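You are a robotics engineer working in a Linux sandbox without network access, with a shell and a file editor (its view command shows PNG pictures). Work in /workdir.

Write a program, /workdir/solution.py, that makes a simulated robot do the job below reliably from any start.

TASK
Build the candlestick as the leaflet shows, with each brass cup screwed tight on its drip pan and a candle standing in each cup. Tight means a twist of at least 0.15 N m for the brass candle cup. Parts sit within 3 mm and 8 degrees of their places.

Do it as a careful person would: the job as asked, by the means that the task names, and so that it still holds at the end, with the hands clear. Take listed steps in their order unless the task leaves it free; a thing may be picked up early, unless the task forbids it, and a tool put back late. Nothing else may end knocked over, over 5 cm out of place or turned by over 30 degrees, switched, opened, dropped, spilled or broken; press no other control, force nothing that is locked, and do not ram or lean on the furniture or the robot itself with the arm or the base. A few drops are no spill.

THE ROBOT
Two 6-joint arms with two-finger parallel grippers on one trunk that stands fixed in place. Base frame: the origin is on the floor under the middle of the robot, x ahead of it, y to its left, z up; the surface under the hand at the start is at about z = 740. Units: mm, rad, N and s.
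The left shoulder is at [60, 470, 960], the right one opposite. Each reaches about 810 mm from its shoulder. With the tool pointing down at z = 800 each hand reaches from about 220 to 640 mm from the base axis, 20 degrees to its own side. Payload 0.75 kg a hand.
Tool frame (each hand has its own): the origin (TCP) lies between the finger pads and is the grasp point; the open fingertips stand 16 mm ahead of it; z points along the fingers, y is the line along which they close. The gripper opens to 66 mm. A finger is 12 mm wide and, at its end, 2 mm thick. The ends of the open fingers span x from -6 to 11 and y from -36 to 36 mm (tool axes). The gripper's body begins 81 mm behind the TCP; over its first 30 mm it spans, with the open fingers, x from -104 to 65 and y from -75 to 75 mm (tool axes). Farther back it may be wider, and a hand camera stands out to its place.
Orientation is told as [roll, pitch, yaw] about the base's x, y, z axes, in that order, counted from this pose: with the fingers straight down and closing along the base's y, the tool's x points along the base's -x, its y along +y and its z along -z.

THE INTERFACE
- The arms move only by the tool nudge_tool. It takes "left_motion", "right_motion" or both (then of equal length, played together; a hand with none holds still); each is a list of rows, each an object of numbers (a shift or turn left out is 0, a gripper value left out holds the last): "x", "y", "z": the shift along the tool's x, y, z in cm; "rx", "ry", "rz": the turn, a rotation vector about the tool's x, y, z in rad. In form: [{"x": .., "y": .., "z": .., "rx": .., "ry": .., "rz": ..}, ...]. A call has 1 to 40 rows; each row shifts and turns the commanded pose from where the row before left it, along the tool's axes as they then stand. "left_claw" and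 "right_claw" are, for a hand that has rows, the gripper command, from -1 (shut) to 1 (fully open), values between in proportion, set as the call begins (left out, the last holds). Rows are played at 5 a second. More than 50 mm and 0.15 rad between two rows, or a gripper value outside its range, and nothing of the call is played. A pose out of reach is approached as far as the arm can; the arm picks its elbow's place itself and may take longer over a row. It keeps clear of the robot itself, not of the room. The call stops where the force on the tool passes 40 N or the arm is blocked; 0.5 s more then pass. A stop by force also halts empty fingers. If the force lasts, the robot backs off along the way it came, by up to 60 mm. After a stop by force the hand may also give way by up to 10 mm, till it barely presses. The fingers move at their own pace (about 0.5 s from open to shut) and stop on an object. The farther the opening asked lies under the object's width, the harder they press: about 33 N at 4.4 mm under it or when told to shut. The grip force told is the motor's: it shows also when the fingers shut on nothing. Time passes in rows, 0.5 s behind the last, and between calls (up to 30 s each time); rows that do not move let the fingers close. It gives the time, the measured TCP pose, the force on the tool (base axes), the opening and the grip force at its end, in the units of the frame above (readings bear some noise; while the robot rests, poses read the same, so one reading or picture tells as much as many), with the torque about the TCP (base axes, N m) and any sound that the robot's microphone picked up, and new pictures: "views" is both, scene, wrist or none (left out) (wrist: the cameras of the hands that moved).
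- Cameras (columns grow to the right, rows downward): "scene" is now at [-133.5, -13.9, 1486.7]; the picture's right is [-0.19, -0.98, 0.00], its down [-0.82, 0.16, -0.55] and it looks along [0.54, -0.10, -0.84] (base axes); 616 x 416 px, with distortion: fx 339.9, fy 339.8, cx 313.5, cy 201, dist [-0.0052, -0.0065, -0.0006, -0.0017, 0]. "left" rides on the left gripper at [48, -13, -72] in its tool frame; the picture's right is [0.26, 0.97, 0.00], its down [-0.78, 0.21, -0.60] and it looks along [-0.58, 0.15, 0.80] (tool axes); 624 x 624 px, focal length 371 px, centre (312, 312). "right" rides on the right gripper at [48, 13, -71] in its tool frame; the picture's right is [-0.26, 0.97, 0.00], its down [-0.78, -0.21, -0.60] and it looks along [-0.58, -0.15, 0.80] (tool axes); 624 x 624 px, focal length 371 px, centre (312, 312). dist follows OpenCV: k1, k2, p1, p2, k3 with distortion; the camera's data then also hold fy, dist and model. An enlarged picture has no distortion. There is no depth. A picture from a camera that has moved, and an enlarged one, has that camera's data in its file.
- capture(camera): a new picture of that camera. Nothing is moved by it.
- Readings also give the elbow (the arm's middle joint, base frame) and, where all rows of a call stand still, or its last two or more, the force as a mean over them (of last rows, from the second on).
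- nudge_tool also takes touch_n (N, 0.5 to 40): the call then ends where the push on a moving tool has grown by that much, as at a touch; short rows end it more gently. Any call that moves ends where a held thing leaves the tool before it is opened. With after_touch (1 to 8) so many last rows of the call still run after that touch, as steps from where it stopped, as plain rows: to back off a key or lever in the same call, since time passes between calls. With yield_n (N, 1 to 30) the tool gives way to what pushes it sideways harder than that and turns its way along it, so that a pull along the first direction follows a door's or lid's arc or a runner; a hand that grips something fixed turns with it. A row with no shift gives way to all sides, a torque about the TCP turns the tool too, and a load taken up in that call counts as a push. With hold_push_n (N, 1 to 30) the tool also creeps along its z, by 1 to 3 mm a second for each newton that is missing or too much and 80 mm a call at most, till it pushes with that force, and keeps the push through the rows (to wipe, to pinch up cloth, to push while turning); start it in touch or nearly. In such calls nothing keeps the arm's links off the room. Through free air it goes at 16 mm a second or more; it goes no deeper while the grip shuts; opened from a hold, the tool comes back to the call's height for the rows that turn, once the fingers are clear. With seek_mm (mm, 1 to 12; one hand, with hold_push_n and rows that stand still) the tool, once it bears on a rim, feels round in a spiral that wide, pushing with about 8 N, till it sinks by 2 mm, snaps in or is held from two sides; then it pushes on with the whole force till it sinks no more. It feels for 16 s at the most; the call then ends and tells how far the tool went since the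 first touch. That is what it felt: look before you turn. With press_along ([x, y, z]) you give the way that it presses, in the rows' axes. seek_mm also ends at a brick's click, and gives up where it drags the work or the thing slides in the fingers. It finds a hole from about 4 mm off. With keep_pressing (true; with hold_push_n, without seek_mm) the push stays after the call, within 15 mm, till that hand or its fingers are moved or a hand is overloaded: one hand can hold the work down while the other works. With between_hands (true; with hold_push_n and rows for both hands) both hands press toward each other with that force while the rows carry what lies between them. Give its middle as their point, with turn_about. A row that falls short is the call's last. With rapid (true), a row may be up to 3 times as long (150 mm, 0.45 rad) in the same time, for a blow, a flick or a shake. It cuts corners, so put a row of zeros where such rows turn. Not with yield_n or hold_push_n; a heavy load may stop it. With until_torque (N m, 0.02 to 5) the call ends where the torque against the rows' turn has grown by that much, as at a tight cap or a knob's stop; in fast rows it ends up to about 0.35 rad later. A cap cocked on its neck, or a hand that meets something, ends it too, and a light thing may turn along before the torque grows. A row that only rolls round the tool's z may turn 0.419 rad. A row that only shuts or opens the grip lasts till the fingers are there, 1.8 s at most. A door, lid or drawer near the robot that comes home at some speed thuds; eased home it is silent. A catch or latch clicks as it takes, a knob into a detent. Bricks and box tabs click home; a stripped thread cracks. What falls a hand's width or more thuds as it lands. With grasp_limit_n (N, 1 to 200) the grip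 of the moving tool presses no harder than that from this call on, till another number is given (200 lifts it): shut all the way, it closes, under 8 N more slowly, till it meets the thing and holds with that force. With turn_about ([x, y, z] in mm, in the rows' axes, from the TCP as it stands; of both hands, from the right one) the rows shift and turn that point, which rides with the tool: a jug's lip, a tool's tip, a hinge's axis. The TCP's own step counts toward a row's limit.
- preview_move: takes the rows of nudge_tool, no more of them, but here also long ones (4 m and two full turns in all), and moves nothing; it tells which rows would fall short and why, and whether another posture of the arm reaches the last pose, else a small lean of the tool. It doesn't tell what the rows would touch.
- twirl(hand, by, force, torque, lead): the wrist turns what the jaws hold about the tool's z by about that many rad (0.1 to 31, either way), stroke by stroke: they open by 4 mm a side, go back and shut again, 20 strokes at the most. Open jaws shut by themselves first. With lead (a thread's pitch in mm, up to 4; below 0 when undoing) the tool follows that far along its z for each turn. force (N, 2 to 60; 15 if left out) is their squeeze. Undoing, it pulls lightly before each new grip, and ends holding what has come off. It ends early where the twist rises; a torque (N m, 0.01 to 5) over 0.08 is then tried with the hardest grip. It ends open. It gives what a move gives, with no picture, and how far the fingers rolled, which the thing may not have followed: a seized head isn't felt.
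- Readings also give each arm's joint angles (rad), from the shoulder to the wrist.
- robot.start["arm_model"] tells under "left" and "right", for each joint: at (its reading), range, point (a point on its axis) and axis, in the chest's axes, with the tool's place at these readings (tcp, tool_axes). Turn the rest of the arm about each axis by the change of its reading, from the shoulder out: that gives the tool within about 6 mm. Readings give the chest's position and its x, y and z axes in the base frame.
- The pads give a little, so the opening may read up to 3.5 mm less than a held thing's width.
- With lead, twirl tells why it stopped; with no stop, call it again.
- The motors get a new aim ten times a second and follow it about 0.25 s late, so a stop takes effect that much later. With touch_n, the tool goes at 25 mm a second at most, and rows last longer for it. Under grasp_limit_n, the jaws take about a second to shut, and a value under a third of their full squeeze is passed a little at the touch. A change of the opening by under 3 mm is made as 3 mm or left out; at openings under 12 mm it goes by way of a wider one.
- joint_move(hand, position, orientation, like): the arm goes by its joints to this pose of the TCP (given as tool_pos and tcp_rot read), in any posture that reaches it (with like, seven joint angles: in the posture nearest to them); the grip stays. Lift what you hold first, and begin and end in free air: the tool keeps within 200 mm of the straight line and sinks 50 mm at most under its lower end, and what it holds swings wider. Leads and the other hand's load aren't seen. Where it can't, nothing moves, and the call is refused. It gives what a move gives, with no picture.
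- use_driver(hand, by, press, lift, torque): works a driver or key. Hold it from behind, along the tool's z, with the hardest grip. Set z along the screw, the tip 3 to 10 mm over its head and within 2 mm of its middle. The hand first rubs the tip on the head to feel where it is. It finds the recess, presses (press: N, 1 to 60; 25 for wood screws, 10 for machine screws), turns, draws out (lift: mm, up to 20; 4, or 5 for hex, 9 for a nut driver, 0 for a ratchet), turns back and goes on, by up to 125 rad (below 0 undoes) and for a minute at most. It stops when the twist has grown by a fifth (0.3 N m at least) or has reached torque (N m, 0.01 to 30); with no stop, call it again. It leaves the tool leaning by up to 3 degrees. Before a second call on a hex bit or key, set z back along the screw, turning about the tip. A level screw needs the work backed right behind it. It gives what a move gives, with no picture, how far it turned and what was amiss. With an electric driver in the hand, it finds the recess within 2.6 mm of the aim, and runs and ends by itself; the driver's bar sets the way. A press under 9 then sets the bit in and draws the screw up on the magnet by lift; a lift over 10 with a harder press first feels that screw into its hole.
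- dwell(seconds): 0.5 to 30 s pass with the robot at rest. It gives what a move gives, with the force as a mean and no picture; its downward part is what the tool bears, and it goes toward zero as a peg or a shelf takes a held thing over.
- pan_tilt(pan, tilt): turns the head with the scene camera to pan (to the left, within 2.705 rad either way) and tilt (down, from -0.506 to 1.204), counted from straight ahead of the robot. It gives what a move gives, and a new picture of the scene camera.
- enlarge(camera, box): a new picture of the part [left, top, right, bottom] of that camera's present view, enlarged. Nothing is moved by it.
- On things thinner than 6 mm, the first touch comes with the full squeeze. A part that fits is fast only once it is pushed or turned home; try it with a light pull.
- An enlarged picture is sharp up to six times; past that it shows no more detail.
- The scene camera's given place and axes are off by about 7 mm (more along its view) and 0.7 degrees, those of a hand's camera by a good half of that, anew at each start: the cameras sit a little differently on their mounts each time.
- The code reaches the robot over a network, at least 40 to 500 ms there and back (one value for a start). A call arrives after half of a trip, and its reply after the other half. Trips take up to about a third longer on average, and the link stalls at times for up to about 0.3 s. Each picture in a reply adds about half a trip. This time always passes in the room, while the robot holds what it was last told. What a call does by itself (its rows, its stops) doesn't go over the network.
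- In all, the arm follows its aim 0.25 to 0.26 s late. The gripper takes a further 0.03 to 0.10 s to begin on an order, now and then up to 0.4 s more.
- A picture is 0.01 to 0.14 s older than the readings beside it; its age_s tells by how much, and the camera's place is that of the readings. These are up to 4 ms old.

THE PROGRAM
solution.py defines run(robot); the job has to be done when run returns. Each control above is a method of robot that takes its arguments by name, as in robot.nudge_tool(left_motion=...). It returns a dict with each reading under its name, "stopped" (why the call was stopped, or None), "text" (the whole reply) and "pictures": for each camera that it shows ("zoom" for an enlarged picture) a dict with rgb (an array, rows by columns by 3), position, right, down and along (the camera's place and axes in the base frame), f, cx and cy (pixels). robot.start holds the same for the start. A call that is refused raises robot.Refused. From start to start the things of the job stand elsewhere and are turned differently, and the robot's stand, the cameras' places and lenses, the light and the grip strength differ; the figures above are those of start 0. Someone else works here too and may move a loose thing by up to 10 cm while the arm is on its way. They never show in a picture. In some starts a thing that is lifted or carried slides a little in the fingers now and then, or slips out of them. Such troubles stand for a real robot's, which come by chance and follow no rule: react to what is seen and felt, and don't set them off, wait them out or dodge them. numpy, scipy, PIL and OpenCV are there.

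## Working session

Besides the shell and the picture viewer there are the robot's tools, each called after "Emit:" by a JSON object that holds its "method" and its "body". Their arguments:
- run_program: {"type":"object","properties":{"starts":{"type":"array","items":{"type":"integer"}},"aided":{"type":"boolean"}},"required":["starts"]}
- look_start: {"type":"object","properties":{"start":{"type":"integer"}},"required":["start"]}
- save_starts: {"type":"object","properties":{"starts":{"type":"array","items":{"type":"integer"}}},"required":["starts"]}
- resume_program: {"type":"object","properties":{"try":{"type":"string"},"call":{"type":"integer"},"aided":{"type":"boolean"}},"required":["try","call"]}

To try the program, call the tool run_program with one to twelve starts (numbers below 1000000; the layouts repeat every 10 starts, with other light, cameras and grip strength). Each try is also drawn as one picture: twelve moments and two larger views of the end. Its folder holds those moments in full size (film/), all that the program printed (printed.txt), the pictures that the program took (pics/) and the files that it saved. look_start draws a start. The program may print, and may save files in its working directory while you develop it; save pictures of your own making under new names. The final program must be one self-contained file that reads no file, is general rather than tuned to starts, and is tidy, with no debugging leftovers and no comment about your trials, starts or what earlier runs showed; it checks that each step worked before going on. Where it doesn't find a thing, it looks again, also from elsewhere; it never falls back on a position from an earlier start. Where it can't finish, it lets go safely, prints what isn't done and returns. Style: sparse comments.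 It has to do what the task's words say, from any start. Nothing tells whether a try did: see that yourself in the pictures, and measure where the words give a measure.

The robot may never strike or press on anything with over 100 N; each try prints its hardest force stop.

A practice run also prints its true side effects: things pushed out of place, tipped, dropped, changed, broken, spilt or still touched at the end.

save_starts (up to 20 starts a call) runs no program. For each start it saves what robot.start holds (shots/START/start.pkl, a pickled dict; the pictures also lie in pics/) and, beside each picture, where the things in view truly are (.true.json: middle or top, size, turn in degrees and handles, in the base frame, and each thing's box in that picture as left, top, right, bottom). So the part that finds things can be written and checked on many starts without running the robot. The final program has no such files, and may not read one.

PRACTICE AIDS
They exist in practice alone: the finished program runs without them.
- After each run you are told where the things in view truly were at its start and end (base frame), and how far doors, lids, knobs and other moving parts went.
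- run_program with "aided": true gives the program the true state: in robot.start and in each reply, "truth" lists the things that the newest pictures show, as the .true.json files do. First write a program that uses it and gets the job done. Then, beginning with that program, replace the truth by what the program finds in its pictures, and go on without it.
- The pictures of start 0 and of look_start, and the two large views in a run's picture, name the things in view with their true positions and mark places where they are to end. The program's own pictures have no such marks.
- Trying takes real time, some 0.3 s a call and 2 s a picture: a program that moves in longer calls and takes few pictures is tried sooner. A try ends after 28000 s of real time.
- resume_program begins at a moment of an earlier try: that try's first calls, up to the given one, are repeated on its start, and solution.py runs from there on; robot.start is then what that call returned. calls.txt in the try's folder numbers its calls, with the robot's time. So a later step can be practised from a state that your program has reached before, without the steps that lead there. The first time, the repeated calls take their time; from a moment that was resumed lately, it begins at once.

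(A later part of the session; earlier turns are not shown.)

```bash
cd /workdir; cat dev/l_job.py dev/z_dev.py
```

```text
# ---------------------------------------------------------------- the job

class Job(Planner):
    def __init__(self, robot):
        super().__init__(robot)
        self.inspected, self.dragged, self.squarings, self.square = set(), 0, 0, False

    def begin(self):
        for hand in self.hands:
            lifted = hand.line(hand.q, raised(hand, hand.T, 1050))
            hand.follow(np.vstack([lifted, hand.solve(self.parking(hand))]))
            self.parked.add(hand.name)
        view = self.overview()
        colours = Colours(view)
        self.adopt(view, self.scene, colours=colours)
        self.map_ground(view, colours)
        for hand in self.hands:
            self.calibrate(hand)
        if self.lost():
            self.search()
            view = self.survey()
            self.map_ground(view, Colours(view))
        self.begun = True

    def calibrate(self, hand):
        side, checks = np.sign(SHOULDER[hand.name][1]), 0
        for x, y, turn, lean in ((400, 130, 0.0, 0.0), (420, 280, 1.3, -0.35), (400, 200, -1.5, -0.4)):
            X = np.array([x, side * y, 985.0])
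            goal = frame(X, rot_z(heading(X - SHOULDER[hand.name]) + side * turn) @ rot_y(lean) @ DOWNWARD)
            self.travel(hand, raised(hand, goal, 985), 44, look=True)
            checks += self.check_fingers(hand, View.of(hand.reply["pictures"][hand.name]))
            self.look(hand)
        if not checks:
            raise Trouble("the %s camera does not see its fingers" % hand.name)

    # -- finding what is lost

    def survey(self):
        """Checks the loose parts with the scene camera, and looks for the lost ones."""
        for hand in self.hands:
            self.park(hand)
        view, before, armed = self.overview(), self.foot.T, bool(self.slots[2].part)
        colours = Colours(view)
        if armed:
            self.find_candlestick(view, colours)
        for part in self.loose() + [self.foot] * (self.foot.known and not armed):
            fit = self.measure(view, self.scene, part, least=0.4)
            part.known = fit.points < 25 or fit.share > 0.25
        self.adopt(view, self.scene, True, colours=colours)
        if not armed:
            self.keep_turn(before)
        for slot in self.slots[-5:]:
            if slot.done and self.foot.known:
                slot.done = self.measure(view, self.scene, slot.part, least=0.4).share > 0.25 or slot in self.inspected
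        self.doubtful = False
        return view

    def peer(self, X, turn=0.0):
        """Brings a hand's camera over the point; gives that hand."""
        hand = min(self.hands, key=lambda h: reach_of(h, X))
        az = heading(X - SHOULDER[hand.name]) + turn
        above = frame(X * (1, 1, 0) - 80 * flat(az) + UP * TABLE, rot_z(az) @ DOWNWARD)
        self.travel(hand, raised(hand, above, 1010 if self.slots[-5].part else 960), 66, look=True)
        return hand

    def search(self):
        last = [p.middle for p in self.lost() if p.T[2, 3] > 0]
        self.survey()
        places = [(X, turn) for turn in (0, 1.2) for X in last] + [(self.foot.middle, turn) for turn in (-1.2, 1.2) if self.foot.known]
        for X, turn in places + [(X, 0) for X in grid((620, 460, 300), (-330, -110, 110, 330), [TABLE])]:
            if self.lost():
                hand = self.peer(X, turn)
                self.look(hand)
                self.adopt(self.view, hand.camera, True, np.clip([X[:2] - 220, X[:2] + 220], *BENCH))
        if self.lost():
            raise Trouble("the %s is not found" % self.lost()[0].kind.name)

    # -- working through the leaflet

    def drag(self, hand, way):
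        path = [hand.q]
        for T in way[1:]:
            path.extend(hand.line(path[-1], T @ inv(self.foot.local)))
        hand.follow(path, 0.3, free=False)
        for _ in range(3):
            miss = (way[-1] - self.foot.T)[:3, 3] * (1, 1, 0)
            if norm(miss) > 4:
                hand.step(hand.posture(shifted(hand.T, miss), hand.q) - hand.q)
        self.dragged += 1
        self.leave(hand)

    def check_site(self):
        """Decides whether the foot stays where it stands, and else where it is to go."""
        foot_slot = self.slots[0]
        if self.slots[1].part:
            self.site = self.foot.T
        elif self.site is None or foot_slot.done and norm((self.foot.T - self.site)[:2, 3]) > 15:
            foot_slot.done = False
            self.choose_site()
        elif not foot_slot.done and self.dragged:
            self.keep_turn(self.site)
            able = all(self.screwers(self.foot.T).values())
            if able and (self.dragged > 2 or self.rehearse(self.foot.T, standing=True) < np.inf):
                self.site, foot_slot.done = self.foot.T, True
            elif norm((self.foot.T - self.site)[:2, 3]) < 10:
                self.choose_site()

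    def inspect(self, slot):
        """Looks closely at a part that may not sit in its place, and finishes it or gives it up as loose."""
        part = slot.part
        self.inspected.add(slot)
        for turn in (0.0, 0.9, -0.9):
            part.loosen(variances(0.5, 0.5, 2, 0.02, 0.02, 0))
            hand = self.peer(part.middle, turn)
            if self.look(hand, part):
                break
        else:
            self.check_candlestick()
            self.lose(slot.unmount(), "is not on the candlestick")
        if part.kind is CUP and norm((inv(slot.local) @ part.local)[:2, 3]) < 2.5:
            hand = min(self.screwers(self.foot.T)[slot] or self.hands, key=lambda h: reach_of(h, part.middle))
            over = apply(part.T, UP * (CUP.height + 32))
            self.travel(hand, frame(over, rot_z(heading(over - SHOULDER[hand.name])) @ DOWNWARD), 40)
            self.tighten(hand, slot)
        elif slot.seated():
            slot.done = True
        else:
            slot.unmount()

    def carry_out(self, move):
        hand, part, slot = move.hand, move.part, move.slot
        if not self.pick(hand, part, move.grasp):
            self.unrest += 0.3
            return
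        if part is self.foot:
            self.drag(hand, move.goal)
        elif slot is None:
            self.set_down(hand, move.goal)
        else:
            try:
                (self.screw_on if part.kind is CUP else self.fit_on)(hand, slot, move.goal)
            finally:
                if not part.known and norm((part.T - slot.T)[:2, 3]) < 12:
                    slot.mount(part)
        self.unrest = 0.0

    def step(self):
        """Does the next piece of work; false when all is done."""
        for hand in self.hands:
            if self.unrest and hand.name not in self.parked:
                self.recover(hand)
        if self.lost() or self.doubtful:
            self.search()
        for slot in self.slots[1:]:
            if slot.part and not slot.done:
                self.inspect(slot)
        if all(slot.done for slot in self.slots):
            self.survey()
            return not all(slot.done for slot in self.slots)
        self.ground.refresh(self.scene.T)
        if next(slot for slot in self.slots if not slot.done) is self.top_cup and self.squarings < 4:
            if not self.square or max(abs(self.slots[k].skew()) for k in (2, 4)) > 0.02:
                self.squarings, self.square = self.squarings + 1, False
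                self.square_arms()
                self.square, self.unrest = True, 0.0
                return True
        self.check_site()
        move = self.plan()
        if not move:
            self.site = self.site if self.slots[0].done else None
            self.doubtful = True
            raise Trouble("no way is found to go on")
        self.carry_out(move)
        return True

    def resting_place(self, hand):
        """A place for the held part that the hand reaches well: where it came from, or near to there."""
        part, origin = hand.held, hand.origin
        places = self.spots(part, rest_of(origin))[0]
        if gap(spheres_at(part.kind, origin), self.obstacles(part)) > 0:
            places = np.concatenate([[origin], places])
        away = np.linalg.norm((places - origin)[:, :3, 3], axis=1)
        nearest = np.argsort(away)[:150]
        spins = turns(2, np.radians(ROUND[::2] if part.kind.symmetry != 2 else [0]))
        places = (places[nearest, None] @ frames(np.zeros(3), spins)).reshape(-1, 4, 4)
        cost = rate(hand, places @ inv(part.local), hand.grasp, self.obstacles(part), 30 * UP, lenience=1) + np.repeat(away[nearest], len(spins)) / 50
        return places[cost.argmin()] if np.isfinite(cost).any() else origin

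    def recover(self, hand):
        """Frees a hand after a mishap; what it still holds goes back to the table."""
        if hand.held:
            hand.grip(0)
            self.feel_hold(hand)
        if hand.held and (hand.held is self.foot or norm((hand.held.T - hand.origin)[:3, 3]) < 9):
            hand.ease()
            self.leave(hand)
        self.retreat(hand)
        if hand.held:
            self.set_down(hand, self.resting_place(hand))

    def work(self):
        for _ in range(130):
            try:
                if not self.step():
                    return
            except Trouble as trouble:
                print("Trying again: %s." % trouble)
                self.unrest += 1
                if self.unrest > 9:
                    raise

    def finish(self):
        """Sets down what is still held, takes the hands away and tells what is not done."""
        for hand in self.hands:
            for attempt in range(4 * (hand.name not in self.parked and self.ground is not None)):
                try:
                    if hand.held and attempt > 1:
                        hand.sink(np.zeros(3), hand.T[:3, 3] * (1, 1, 0) + UP * (TABLE + 18), 7)
                        self.let_go(hand)
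                    self.recover(hand)
                    self.park(hand)
                    break
                except Exception as trouble:
                    print("While clearing the hands: %s." % trouble)
        missing = [slot.kind.name for slot in self.slots[1:] if not slot.done]
        print("Not done: %s." % ", ".join(missing) if missing else "The candlestick is built.")


def run(robot):
    job = Job(robot)
    try:
        job.begin()
        job.work()
    except Exception as trouble:
        print("Stopping: %s." % trouble)
    job.finish()

# ================= DEV =================
import sys, os, time, pickle, traceback, builtins
sys.path.insert(0,'/workdir')
import devlib, resource
T0=time.time()
devlib.G=globals()
np.set_printoptions(suppress=True,linewidth=200,precision=1)
LOG=open('log.txt','w',buffering=1)
def print(*a): builtins.print(f'[{ROBOT.n} {ROBOT.t:.0f}]',*a,file=LOG)
class Proxy:
    def __init__(s,r): s.r=r; s.start=r.start; s.Refused=r.Refused; s.n=RESUME[1] if RESUME else 0; s.t=r.start.get('time_s',0); s.truth=r.start.get('truth',[])
    def __getattr__(s,name):
        f=getattr(s.r,name)
        def call(**k):
            r=f(**k); s.n+=1; s.t=r.get('time_s',s.t)
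            if r.get('truth'): s.truth=r['truth']
            usual=('_mean force','_tool_pos','_tcp_rot','_ft_force','_wrist_torque','_gripper_width','_grip_force','_joint angles','_elbow','chest ','head pan','time_s','stops so far','joints allow a turn','picture','torque grew')
            extra=[l for l in r['text'].split('\n') if l and not any(u in l.split(':')[0] or u in('picture','torque grew') and u in l for u in usual)]
            if extra and name not in('enlarge','capture','pan_tilt'): print('  TEXT',name,' | '.join(extra)[:500])
            return r
        return call
def truth_of(p):
    key={'foot':'candlestick foot','candle':'beeswax','cup':'cup','long arm':'long','short arm':'short'}.get(p.kind.name,p.kind.name)
    ts=[t for t in ROBOT.truth if key in t['name']]
    if not ts: return None
    t=min(ts,key=lambda t:norm(np.array(t['centre'])-p.middle))
    return t if norm(np.array(t['centre'])-p.middle)<45 else None
def overlay(job,hand,name):
    v=job.view; img=(255*(v.rgb/255.)**0.7).astype(np.uint8)
    for p,f in job.fits.items():
        line=Outline(v,[(p.kind.shape,f.T)]+overlapping(v,p.kind.shape,f.T,job.bodies(hand.camera,p)),1,5)
        for q in line.uv: cv2.circle(img,(int(q[0]*16),int(q[1]*16)),14,(0,255,0) if f.believed else (255,0,0),-1,cv2.LINE_AA,4)
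    cv2.putText(img,name,(4,16),0,.6,(255,255,0),2); cv2.imwrite(f'o{name}.jpg',img[...,::-1])
def wrap_method(cls,name,after=None,before=None):
    f=getattr(cls,name)
    def g(self,*a,**k):
        if before: before(self,*a,**k)
        r=f(self,*a,**k)
        if after: after(self,r,*a,**k)
        return r
    setattr(cls,name,g)
def before_look(job,hand,*sought):
    job.prior={p:inv(hand.T)@p.T for p in sought}
    pic=hand.reply.get('pictures',{}).get(hand.name)
    if KEEP and pic is not None:
        h,g=job.__dict__.pop('view',None),job.ground; job.ground=None; job.fits=None; w=job.wide; job.wide=None
        other=[(o,o.reply) for o in job.hands if o is not hand]
        for o,r in other: o.reply={k:v for k,v in r.items() if k!='pictures'}
        devlib.save((job,hand,sought),f'k{ROBOT.n}.pkl'); job.ground=g; job.wide=w
def after_look(job,r,hand,*sought):
    out=[]
    for p,f in job.fits.items():
        s=f"{p.kind.name[:3]}{f.share:.2f}{'' if f.believed else '!'}"
        if p in sought:
            d=untwist(inv(job.prior[p])@inv(hand.T)@p.T); R=p.T[:3,:3]; s+=f"/{f.count} d{R@d[:3]} r{np.degrees(R@d[3:])}"
            t=truth_of(p)
            if t and TRUTH: s+=f" e{p.middle-t['centre']}"+(f"y{np.degrees(wrap(heading(p.T[:3,0])-np.radians(t['yaw']),2*np.pi/p.kind.symmetry)):.0f}" if p.kind.symmetry else '')+(f"t{t['tilt']}" if t['tilt'] not in(0,90) else '')
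        out.append(s)
    print('  look',hand.name[0],' '.join(out)); overlay(job,hand,str(ROBOT.n))
wrap_method(Eyes,'look',after_look,before_look)
MOVES=open('moves.txt','w',buffering=1)
def before_follow(h,*a,**k): h.q0=h.q.copy(); h.side0=h.side.copy()
def after_follow(h,r,path,pace=1,opening=None,look=False,free=True):
    if free: builtins.print(HANDS.index(h.name),KINDS.index(h.held.kind) if h.held else -1,pace,*h.side0,*h.side,*np.r_[h.q0,h.q,backward(h.name,h.command),path[-1]].round(5),file=MOVES)
    if VERBOSE:
        d=untwist(inv(h.pose(np.array(path[-1])))@h.T); print('    mv',h.name[0],h.T[:3,3],'miss',h.T[:3,:3]@d[:3],'F',np.array(h.reply[h.name+'_ft_force']),'w',h.width,'' if free else 'contact')
wrap_method(Hand,'follow',after_follow,before_follow)
wrap_method(Hand,'grip',lambda h,r,*a,**k:print('  grip',a[0],'->',r,h.reply[h.name+'_grip_force']))
def before_sink(h,point,target,*a,**k): h.dbg=[target-apply(h.T,point)]; h.dbgp=(point,target)
STEPF=open('steps.txt','w',buffering=1)
def before_step(h,dq,**k): h.q0=h.q.copy(); h.side0=h.side.copy(); h.u0=backward(h.name,h.command)
def after_step(h,r,dq,**k):
    builtins.print(ROBOT.n,HANDS.index(h.name),KINDS.index(h.held.kind) if h.held else -1,*h.side0,*h.side,*np.r_[h.q0,h.q,h.u0,backward(h.name,h.command),dq].round(5),file=STEPF)
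    if getattr(h,'dbgp',None): h.dbg.append(h.dbgp[1]-apply(h.T,h.dbgp[0]))
def after_sink(h,r,*a,**k): print('  sink',r,' '.join('%.1f,%.1f,%.1f'%tuple(-m) for m in h.dbg),'Fz',h.reply[h.name+'_ft_force'][2]); h.dbgp=None
wrap_method(Hand,'sink',after_sink,before_sink); wrap_method(Hand,'step',after_step,before_step)
wrap_method(Skills,'pick',None,lambda j,h,p,g:print('PICK',h.name,p.kind.name,'rest',rest_of(p.T),p.middle,'open',g.opening,'tilt',round(np.degrees(np.arccos(np.clip(-(p.T@g.G)[2,2],-1,1)))),'q',h.solve(p.T@g.G)))
wrap_method(Hand,'roll',lambda h,r,a,*x,**k:print('  roll',round(a,2),'->',h.q[5].round(2),'M',round(h.felt_twist(),2),(h.reply['stopped'] or '')[:12]))
wrap_method(Skills,'screw_on',None,lambda j,h,s,sp:print('SCREW',s.T[:3,3]))
wrap_method(Skills,'set_down',None,lambda j,h,g:print('DOWN',g[:3,3],'rest',rest_of(g)))
wrap_method(Skills,'fit_on',None,lambda j,h,s,sp:print('FIT',s.kind.name,s.T[:3,3]))
wrap_method(Skills,'height_over',lambda j,r,p,s:print('  height',round(r,1),'lateral',apply(inv(s.T),p.T[:3,3])[:2]))
wrap_method(Skills,'settle',lambda j,r,h,s:print('  seated',(lambda e:(e[:3],np.degrees(e[3:])))(untwist(inv(s.local)@s.part.local))))
wrap_method(Job,'inspect',None,lambda j,s:print('INSPECT',s.kind.name,s.T[:3,3]))
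wrap_method(Job,'recover',None,lambda j,h:print('RECOVER',h.name,h.held and h.held.kind.name))
wrap_method(Job,'peer',None,lambda j,X,*a:print('PEER',X,a))
wrap_method(Planner,'rehearse',lambda j,r,site,*a,**k:print('  rehearse',site[:2,3],round(np.degrees(heading(site[:3,0]))),round(r,0),f'cpu {time.process_time():.0f}'))
wrap_method(Eyes,'check_fingers',lambda j,r,h,v:print('  fingers',r,inv(h.camera.local)[:3,3]))
wrap_method(Job,'choose_site',lambda j,r:print('SITE',j.site[:2,3],round(np.degrees(heading(j.site[:3,0])))))
wrap_method(Job,'calibrate',lambda j,r,h:print('  bias',1000*h.linkage.bias[:6],h.linkage.bias[6:],'flange',h.flange.local[:3,3]))
wrap_method(Eyes,'adopt',lambda j,r,*a,**k:print('  adopt: unknown',[p.kind.name for p in j.parts if not p.known]))
def after_overview(job,v): cv2.imwrite(f's{ROBOT.n}.jpg',v.rgb[...,::-1]); pickle.dump((v.rgb,v.f,v.c,v.T),open(f's{ROBOT.n}.pkl','wb'))
wrap_method(Eyes,'overview',after_overview)
def true_yaws():
    t={x['name']:x for x in ROBOT.truth}; f=t.get('candlestick foot')
    if not f: return 'no foot'
    pans=[np.array(x['centre'])-f['centre'] for x in ROBOT.truth if 'pan' in x['name']]
    ends=lambda z:[p for p in pans if abs(p[2]-z)<4]
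    fine=['%.1f'%wrap(np.degrees(heading(e[0]-e[1]))-f['yaw'],90) if len(e)==2 else '-' for e in (ends(2),ends(50))]
    return f"foot {f['yaw']} {f['centre'][:2]} "+' '.join(n[:5]+'%.0f'%wrap(t[n]['yaw']-f['yaw'],90) for n in ('iron ball','long candle arm','brass spacer','short candle arm') if n in t)+' pans '+' '.join(fine)
wrap_method(Skills,'look_at_arm',lambda j,r,h,c:print('  ARM skews %.1f %.1f foot %.1f'%tuple(np.degrees([j.slots[2].skew(),j.slots[4].skew(),heading(j.foot.T[:3,0])])),j.foot.T[:2,3],'TRUE',true_yaws()))
wrap_method(Skills,'push',None,lambda j,h,c,s,**k:print('PUSH',h.name,c.carrier.kind.name,round(np.degrees(s),1)))
wrap_method(Skills,'square_arms',None,lambda j:print('SQUARE gaps',j.sweep_gap(1),j.sweep_gap(-1)))
class Enough(BaseException): pass
def checkpoint(job):
    job.view=job.fits=None
    for h in job.hands: h.reply={k:v for k,v in h.reply.items() if k!='pictures'}
    job.wide._layers=None; devlib.save(job,f'c{ROBOT.n}.pkl'); print('STEP',f'cpu {time.process_time():.0f} wall {time.time()-T0:.0f} rss {resource.getrusage(0).ru_maxrss//1024}')
    job.steps=getattr(job,'steps',0)+1
    if job.steps>STEPS: raise Enough()
wrap_method(Job,'step',None,checkpoint)
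def run(robot):
    global ROBOT
    ROBOT=Proxy(robot); job=None
    try:
        try:
            if RESUME:
                job=devlib.load(f'/workdir/runs/{RESUME[0]}/c{RESUME[1]}.pkl'); job.steps=0
                for k,v in dict(top_cup=job.slots[-6],squarings=0,square=False).items(): job.__dict__.setdefault(k,v)
            else:
                job=Job(ROBOT); job.begin()
            main(job)
        except Trouble as e: print('Stopping:',e)
        job.finish()
    except Enough: pass
    except BaseException:
        print(traceback.format_exc()[-1200:])
    builtins.print('calls',ROBOT.n,'cpu',round(time.process_time()),'undone',sum(not s.done for s in job.slots))
def main(job): job.work()
```

```bash
cd /workdir; cat dev/e_find.py dev/f_belief.py
```

```text
# ---------------------------------------------------------------- finding parts on the table

BENCH = np.array([[190.0, -520.0], [830.0, 620.0]])
UPRIGHT, LYING, UPSIDE_DOWN = range(3)


def on_bench(X, rim=0.0):
    return ((X[..., :2] > BENCH[0] + rim) & (X[..., :2] < BENCH[1] - rim)).all(-1)


def resting(kind, rest, xy=(0, 0), yaw=0.0):
    """Frame of a part that rests on the table with its middle over xy."""
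    R = rot_z(yaw) @ (np.eye(3), rot_x(-np.pi / 2), rot_x(np.pi))[rest]
    middle = R @ kind.shape.middle
    z = kind.side - middle[2] if rest == LYING else -(kind.shape.V @ R[2]).min()
    return frame((xy[0] - middle[0], xy[1] - middle[1], TABLE + z), R)


def rest_of(T):
    return UPRIGHT if T[2, 2] > 0.7 else UPSIDE_DOWN if T[2, 2] < -0.7 else LYING


def rests_of(kind, anyhow):
    if not anyhow:
        return [LYING if kind is CUP else UPRIGHT]
    return [UPRIGHT] + [LYING] * bool(kind.side) + [UPSIDE_DOWN] * (kind in (PAN, CUP))


def yaw_of(T):
    return heading(T[:3, 2]) - np.pi / 2 if rest_of(T) == LYING else heading(T[:3, 0])


def rested(kind, T):
    return resting(kind, rest_of(T), apply(T, kind.shape.middle), yaw_of(T))


def in_own_axes(T, sigmas):
    """Covariance of a small move of T, given sigmas along and about the axes that T is told in."""
    R = np.kron(np.eye(2), T[:3, :3])
    return R.T @ np.diag(np.square(sigmas)) @ R


class Colours:
    """Maps of how dark, how yellow and how much like the bare table each pixel is."""

    def __init__(self, view):
        rgb = cv2.GaussianBlur(view.rgb, (0, 0), 0.8).astype(np.float32)
        light, yellow, red = cv2.split(cv2.transform(rgb, np.float32([[0.33, 0.42, 0.25], [0.6, 0.4, -1], [1, -1, 0]])))
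        yellow, red = yellow / (light + 10), red / (light + 10)
        uv = np.stack(np.meshgrid(np.arange(0, view.w, 6), np.arange(0, view.h, 6)), -1)
        top = on_bench(view.on_plane(uv, TABLE), 70) & (view.ray(uv)[..., 2] < 0) & (light[::6, ::6] > 45)
        level, tint, flush = np.log(light[::6, ::6] + 1), yellow[::6, ::6], red[::6, ::6]
        top |= top.sum() < 50
        grey = top & (tint < np.percentile(tint[top], 40) + 0.08)
        x, y = uv[..., 0] / view.w - 0.5, uv[..., 1] / view.h - 0.5
        terms = np.stack([x * 0 + 1, x, y, x * x, x * y, y * y], -1)
        base = np.full(level.shape, np.percentile(level[grey], 60))
        for band in (0.3, 0.22, 0.16):
            use = grey & (np.abs(level - base) < band)
            A = terms[use]
            base = terms @ np.linalg.solve(A.T @ A + np.diag([1e-6, 1, 1, 3, 3, 3]), A.T @ level[use])
        self.light = light / cv2.resize(np.exp(base).astype(np.float32), (view.w, view.h))
        yellow, red = yellow - np.median(tint[use]), red - np.median(flush[use])
        self.yellow = np.clip((yellow - 0.16) / 0.2, 0, 1)
        self.dark = np.clip((0.72 - self.light) / 0.25, 0, 1) * (1 - self.yellow)
        size = int(22 * view.f / max(view.T[2, 3] - TABLE, 150) * max(-view.T[2, 2], 0.5)) // 2 * 2 + 1
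        self.filled = cv2.morphologyEx(self.dark, cv2.MORPH_CLOSE, np.ones((size, size), np.uint8))
        self.coloured = (yellow > 0.2) | (np.abs(red) > 0.13)
        self.bare = ~self.coloured & (self.light > 0.62) & (self.light < 1.24)

    def of(self, kind):
        return self.filled if kind is PAN else self.dark if kind.shape.stuff == IRON else self.yellow


def yaws_of(kind, rest):
    period = 2 * np.pi if rest == LYING else np.pi if kind.symmetry == 2 else 0
    steps = period * max(kind.shape.radius, 22) / 11
    return np.linspace(0, period, int(steps) + 1, endpoint=False)


def proposals(view, colour, kind, rests, taken, region):
    """Places where the part's silhouette fits the colour map: (score, frame), best first."""
    height = view.T[2, 3] - TABLE
    cell, scale = max(0.15 * height, 25.0, 0.35 * kind.shape.radius), min(1.0, 0.55 * height / view.f, 14 * height / view.f / kind.shape.radius ** 0.75)
    small = cv2.resize(colour * (1 - 0.6 * taken), None, fx=scale, fy=scale, interpolation=cv2.INTER_AREA)
    pad = 200
    small = cv2.copyMakeBorder(small, pad, pad, pad, pad, cv2.BORDER_CONSTANT)
    to_small = lambda X: (view.project(X) + 0.5) * scale - 0.5
    camera, found = inv(view.T), []
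    for x in np.arange(region[0][0], region[1][0], cell) + cell / 2:
        for y in np.arange(region[0][1], region[1][1], cell) + cell / 2:
            for rest in rests:
                middle = apply(resting(kind, rest, (x, y)), kind.shape.middle)
                depth = apply(camera, middle)[2]
                if depth < 60 or not view.inside(view.project(middle), -20):
                    continue
                at = to_small(middle)
                reach = np.ceil(np.abs(to_small(middle + square(cell + 8, 0)) - at).max(0)).astype(int)
                half = int(1.25 * kind.shape.radius * view.f * scale / depth) + 4
                corner = np.round(at).astype(int) - half
                low, high = corner - reach + pad, corner + reach + 2 * half + 1 + pad
                window = small[max(low[1], 0):high[1], max(low[0], 0):high[0]]
                if window.shape != tuple(high - low)[::-1] or window.sum() < 25:
                    continue
                for yaw in yaws_of(kind, rest):
                    T = resting(kind, rest, (x, y), yaw)
                    mask = view.silhouette([(kind.shape, camera @ T)], scale, corner, (2 * half + 1,) * 2)
                    if window.sum() < 0.4 * mask.sum():
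                        break
                    rim = cv2.dilate(mask, np.ones((5, 5), np.uint8)) - mask
                    score = cv2.matchTemplate(window, np.float32(mask / mask.sum() - rim / rim.sum()), cv2.TM_CCORR)
                    for j, i in np.argwhere((score > 0.2) & (score == cv2.dilate(score, np.ones((7, 7), np.uint8)))):
                        X = view.on_plane((at + (i, j) - reach + 0.5) / scale - 0.5, middle[2])
                        if np.abs(X - middle).max() < cell / 2 + 6:
                            found.append((float(score[j, i]), shifted(T, X - middle)))
    kept = []
    for score, T in sorted(found, key=lambda f: -f[0]):
        near = [K for _, K in kept if norm(apply(K, kind.shape.middle) - apply(T, kind.shape.middle)) < 14]
        if len(near) < 4 and not any(np.trace(K[:3, :3].T @ T[:3, :3]) > 2.97 for K in near):
            kept.append((score, T))
    return kept


def overlapping(view, shape, T, bodies):
    """Those of the bodies (in the camera's frame) that may touch the shape's outline in the picture."""
    P = apply(T, shape.middle)
    kept = []
    for other, F in bodies:
        Q = apply(F, other.middle)
        apart = np.arccos(np.clip(unit(P) @ unit(Q), -1, 1))
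        if apart < 1.15 * (shape.radius / norm(P) + other.radius / norm(Q)) + 0.08 or other.stuff == BLACK:
            kept.append((other, F))
    return kept


def spheres_at(kind, T):
    return np.c_[apply(T, kind.spheres[:, :3]), kind.spheres[:, 3]]


def gap(A, B):
    """Smallest distance between two sets of spheres."""
    if not len(A) or not len(B):
        return 1e3
    return float((np.linalg.norm(A[:, None, :3] - B[:, :3], axis=2) - A[:, 3:] - B[:, 3]).min())


class Sighting:
    """A proposal fitted to the edges; merit weighs edges met and colour covered."""

    def __init__(self, view, colours, kind, T, bodies):
        camera = inv(view.T)
        hiding = overlapping(view, kind.shape, camera @ T, bodies)
        lying, scale = rest_of(T) == LYING, view.f / norm(apply(camera, T[:3, 3]))
        lean = 0.12 if lying and kind is CUP and scale > 1.6 else 0.012
        sight = np.r_[T[:3, :3].T @ (T[:3, 3] - view.T[:3, 3]) * 0.02, 0, 0, 0]
        prior = np.linalg.inv(in_own_axes(T, (5, 5, 1.5, lean, lean, 0.25 if kind.symmetry or lying else 0.01)) + np.outer(sight, sight))
        spins = np.arange(4) * np.pi / 8 if kind.symmetry == 4 and not lying else (0,)
        reach = max(4.0, 6 * scale)
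        fitted = lambda F, search, reaches: fit_edges(view, [(kind.shape, np.eye(4))], F, prior, hiding, search, reaches)
        fits = [fitted(camera @ T @ frame(R=rot_z(spin)), 1.4 * reach * (kind.shape.stuff == IRON), (reach, 0.7 * reach, 3, 2, 2)) for spin in spins]
        for _ in range(2 * (scale > 1.6)):
            best = max(fits, key=lambda f: f.share)
            middle = apply(best.T, kind.shape.middle)
            if 0.2 < best.share < 0.85:
                fits += [fitted(shifted(best.T, -nearer * unit(middle)), 6, (4, 3, 2)) for nearer in (-3, 3, 6)]
        self.kind, self.fit = kind, max(fits, key=lambda f: f.share)
        T = view.T @ self.fit.T
        rest = rest_of(T)
        middle = apply(resting(kind, rest), kind.shape.middle)
        xy = view.on_plane(view.project(apply(T, kind.shape.middle)), middle[2])
        self.T, self.evidence = resting(kind, rest, xy, yaw_of(T)), self.fit.count - self.fit.points / 3
        line = Outline(view, [(kind.shape, self.fit.T)] + hiding, 1, 3)
        shown = (line.owner[line.label] == 0) & (line.label >= 0)
        if kind.shape.stuff == IRON:
            shown &= colours.yellow < 0.9
        self.fill = float(colours.of(kind)[shown].mean()) if shown.any() else 0.0
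        self.seen = shown.sum() / max(view.silhouette([(kind.shape, self.fit.T)]).sum(), 1)
        self.merit = self.fit.share * min(1.0, self.fill / 0.7) * min(1.0, self.seen / 0.7) ** 0.5 * (0.85 if rest == UPSIDE_DOWN else 1)


def leaflet_in(view):
    """The leaflet's frame, from the upper corners of the brightest sheet before the wall."""
    light = view.layers[..., 0]
    band = np.round(view.project(grid([850], range(-250, 250, 5), range(830, 920, 10))))
    paper = np.uint8(light > 0.88 * np.percentile(view.sample(band)[:, 0], 85))
    labels = cv2.connectedComponents(cv2.morphologyEx(paper, cv2.MORPH_CLOSE, np.ones((7, 7), np.uint8)))[1]
    met = view.sample(band, np.float32(labels)).astype(int)
    uv = cv2.findNonZero(np.uint8(labels == np.bincount(met[met > 0]).argmax()))[:, 0]
    left, right = view.on_plane(uv[(uv @ [[1, -1], [1, 1]]).argmin(0)], TABLE + LEAFLET.height)
    R = rot_z(heading(left - right) - np.pi / 2)
    return frame((left + right) / 2 - R @ LEAFLET.shape.middle * 2, R)


def post_turn(view, T, hiding):
    """By how much the foot at T (in the camera) has to turn for the lit and the shaded face of its post to lie as seen."""
    eye, across = inv(T)[:3, 3] * (1, 1, 0), np.arange(-9, 9.01, 0.2)
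    uv = view.pixel(apply(T, across[:, None, None] * np.cross(UP, unit(eye)) + np.arange(40, 135, 2.0)[:, None] * UP))
    free = (view.inside(uv) & (view.sample(uv, view.silhouette(hiding)) == 0)).all(0)
    if free.sum() < 15 or norm(eye) < 40:
        return None
    profile = np.log(view.sample(uv[:, free])[..., 0] + 10).mean(1)
    slope = np.gradient(profile)
    a, b = np.argmin(slope * (np.abs(across + 5.8) < 2)), np.argmax(slope * (np.abs(across - 5.8) < 2))
    if b - a < 35:
        return None
    faces, n = profile[a + 4:b - 3], np.arange(1, b - a - 7)
    k = np.argmax(np.cumsum(faces - faces.mean())[:-1] ** 2 / n / n[::-1])
    turn = np.arctan2(k + 4.5, b - a - k - 4.5)
    sharp = abs(faces[min(k + 3, len(faces) - 1)] - faces[max(k - 2, 0)]) > 0.09
    fits = abs(across[b] - across[a] - POST_SIDE * (np.cos(turn) + np.sin(turn))) < 1.7
    return wrap(heading(eye) + turn, np.pi / 2) if sharp and fits else None


def detect(view, wanted, known, hiding=(), region=BENCH, colours=None, barred=lambda X: False):
    """Finds the wanted parts {kind: (how many, rests)} beside the known ones [(kind, frame)]."""
    colours = colours or Colours(view)
    camera, known, found = inv(view.T), list(known), []
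    bodies = lambda: [(kind.shape, camera @ T) for kind, T in known] + list(hiding)
    missing = lambda kind: wanted[kind][0] - sum(s.kind is kind for s in found)
    free = lambda kind, T: not barred(apply(T, kind.shape.middle)) and all(gap(spheres_at(kind, T), spheres_at(*k)) > -7 for k in known)
    for least in (0.72, 0.5):
        taken, sightings = view.silhouette(bodies()).astype(np.float32), []
        for kind, (_, rests) in wanted.items():
            if missing(kind):
                places = [T for _, T in proposals(view, colours.of(kind), kind, rests, taken, region) if free(kind, T)]
                tries = (missing(kind) + 7) * min(4, sum(len(yaws_of(kind, rest)) for rest in rests))
                sightings += [Sighting(view, colours, kind, T, bodies()) for T in places[:tries]]
        for s in sorted(sightings, key=lambda s: -s.merit):
            if s.merit > least and missing(s.kind) and free(s.kind, s.T):
                rivals = [r for r in sightings if r.kind is s.kind and r.merit > 0.7 * s.merit and gap(*[spheres_at(s.kind, o.T) for o in (r, s)]) < -15]
                s = max([s] + [r for r in rivals if rest_of(r.T) != rest_of(s.T) and free(r.kind, r.T)], key=lambda r: r.evidence)
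                found.append(s)
                known.append((s.kind, s.T))
    return found

# ---------------------------------------------------------------- one Kalman filter over hands, cameras and parts

def adjoint(T):
    A = np.kron(np.eye(2), T[:3, :3])
    A[:3, 3:] = np.cross(T[:3, 3], T[:3, :3].T).T
    return A


def variances(*sigmas):
    return np.diag(np.square(sigmas))


class Belief:
    def __init__(self):
        self.P, self.nodes = np.zeros((0, 0)), []

    def add(self, node, size):
        self.nodes.append(node)
        self.P = np.pad(self.P, (0, size))
        return slice(len(self.P) - size, len(self.P))

    def between(self, viewer, node):
        """Frame of the node in the viewer's, its Jacobian and its covariance."""
        T = inv(viewer.T) @ node.T
        A = node.jacobian() - adjoint(inv(T)) @ viewer.jacobian()
        return T, A, A @ self.P @ A.T

    def fuse(self, viewer, node, fit, noise, gate=np.inf):
        T, A, S = self.between(viewer, node)
        gain = np.linalg.inv(np.eye(6) + fit.H @ (S + noise))
        pull = gain @ (fit.H @ untwist(inv(T) @ fit.T) + fit.v)
        if pull @ (S + noise) @ pull > gate:
            return False
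        PA = self.P @ A.T
        for n in self.nodes:
            n.correct(PA[n.at] @ pull)
        self.P -= PA @ gain @ fit.H @ PA.T
        self.P = (self.P + self.P.T) / 2
        return True


class Node:
    """A frame told in its parent's, or in the base frame."""

    def __init__(self, belief, parent, local, cov):
        self.belief, self.at = belief, belief.add(self, 6)
        self.put(parent, local, cov)

    def put(self, parent, local, cov):
        self.parent, self.local = parent, local
        self.belief.P[self.at] = self.belief.P[:, self.at] = 0
        self.loosen(cov)

    def loosen(self, cov):
        self.belief.P[self.at, self.at] += cov

    def forget(self, keep, cov):
        """Lets an error that wanders with the posture decay towards zero."""
        self.local = twist(keep * untwist(self.local))
        self.belief.P[self.at] *= keep
        self.belief.P[:, self.at] *= keep
        self.loosen((1 - keep ** 2) * cov)

    def correct(self, d):
        self.local = self.local @ twist(d)

    @property
    def T(self):
        return self.local if self.parent is None else self.parent.T @ self.local

    def jacobian(self):
        J = np.zeros((6, len(self.belief.P))) if self.parent is None else adjoint(inv(self.local)) @ self.parent.jacobian()
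        J[:, self.at] += np.eye(6)
        return J


class Linkage:
    """An arm whose joints' zeros and whose shoulder lie a little off."""

    def __init__(self, belief, hand):
        self.belief, self.hand, self.at = belief, hand, belief.add(self, 9)
        self.q, self.bias = np.zeros(6), np.zeros(9)
        belief.P[self.at, self.at] = variances(0.02, 0.006, 0.008, 0.05, 0.03, 0.05, 4, 4, 3)

    def correct(self, d):
        self.bias = self.bias + d

    def pose(self, q):
        T = forward(self.hand, q + self.bias[:6])
        T[..., :3, 3] += self.bias[6:]
        return T

    def solve(self, T):
        return backward(self.hand, frames(T[..., :3, 3] - self.bias[6:], T[..., :3, :3])) - self.bias[:6]

    @property
    def T(self):
        return self.pose(self.q)

    def jacobian(self):
        J, T = np.zeros((6, len(self.belief.P))), self.T
        D = inv(T) @ self.pose(self.q + 1e-6 * np.eye(6))
        J[:, self.at] = np.c_[np.c_[D[:, :3, 3], D[:, 2, 1], D[:, 0, 2], D[:, 1, 0]].T / 1e-6, np.r_[T[:3, :3].T, np.zeros((3, 3))]]
        return J


class Part(Node):
    """A part: on the table (no parent), in a hand, or on the candlestick."""

    def __init__(self, belief, kind):
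        super().__init__(belief, None, np.eye(4), np.zeros((6, 6)))
        self.kind, self.known, self.mounted = kind, False, False
        self.turn_known = self.vague = False

    def lay(self, T, shift, turn):
        self.put(None, T, in_own_axes(T, (shift, shift, 0.15, 0.003, 0.003, turn if self.kind.symmetry or rest_of(T) == LYING else 0.003)))
        self.known, self.mounted = True, False

    def turn(self, angle):
        A, P = np.kron(np.eye(2), rot_z(angle)), self.belief.P
        self.local = self.local @ frame(R=rot_z(angle))
        P[self.at] = A.T @ P[self.at]
        P[:, self.at] = P[:, self.at] @ A

    @property
    def spheres(self):
        return spheres_at(self.kind, self.T)

    @property
    def middle(self):
        return apply(self.T, self.kind.shape.middle)


def model_noise(view, shape, T):
    """What a fit may be off by, because the shape is known only so well."""
    sight = T[:3, :3].T @ apply(T, shape.middle)
    error = shape.roughness + 0.3 * norm(sight) / view.f
    depth = np.r_[sight * error / shape.radius, 0, 0, 0]
    return variances(*[error] * 3, *[1.5 * error / shape.radius] * 3) + np.outer(depth, depth)
```

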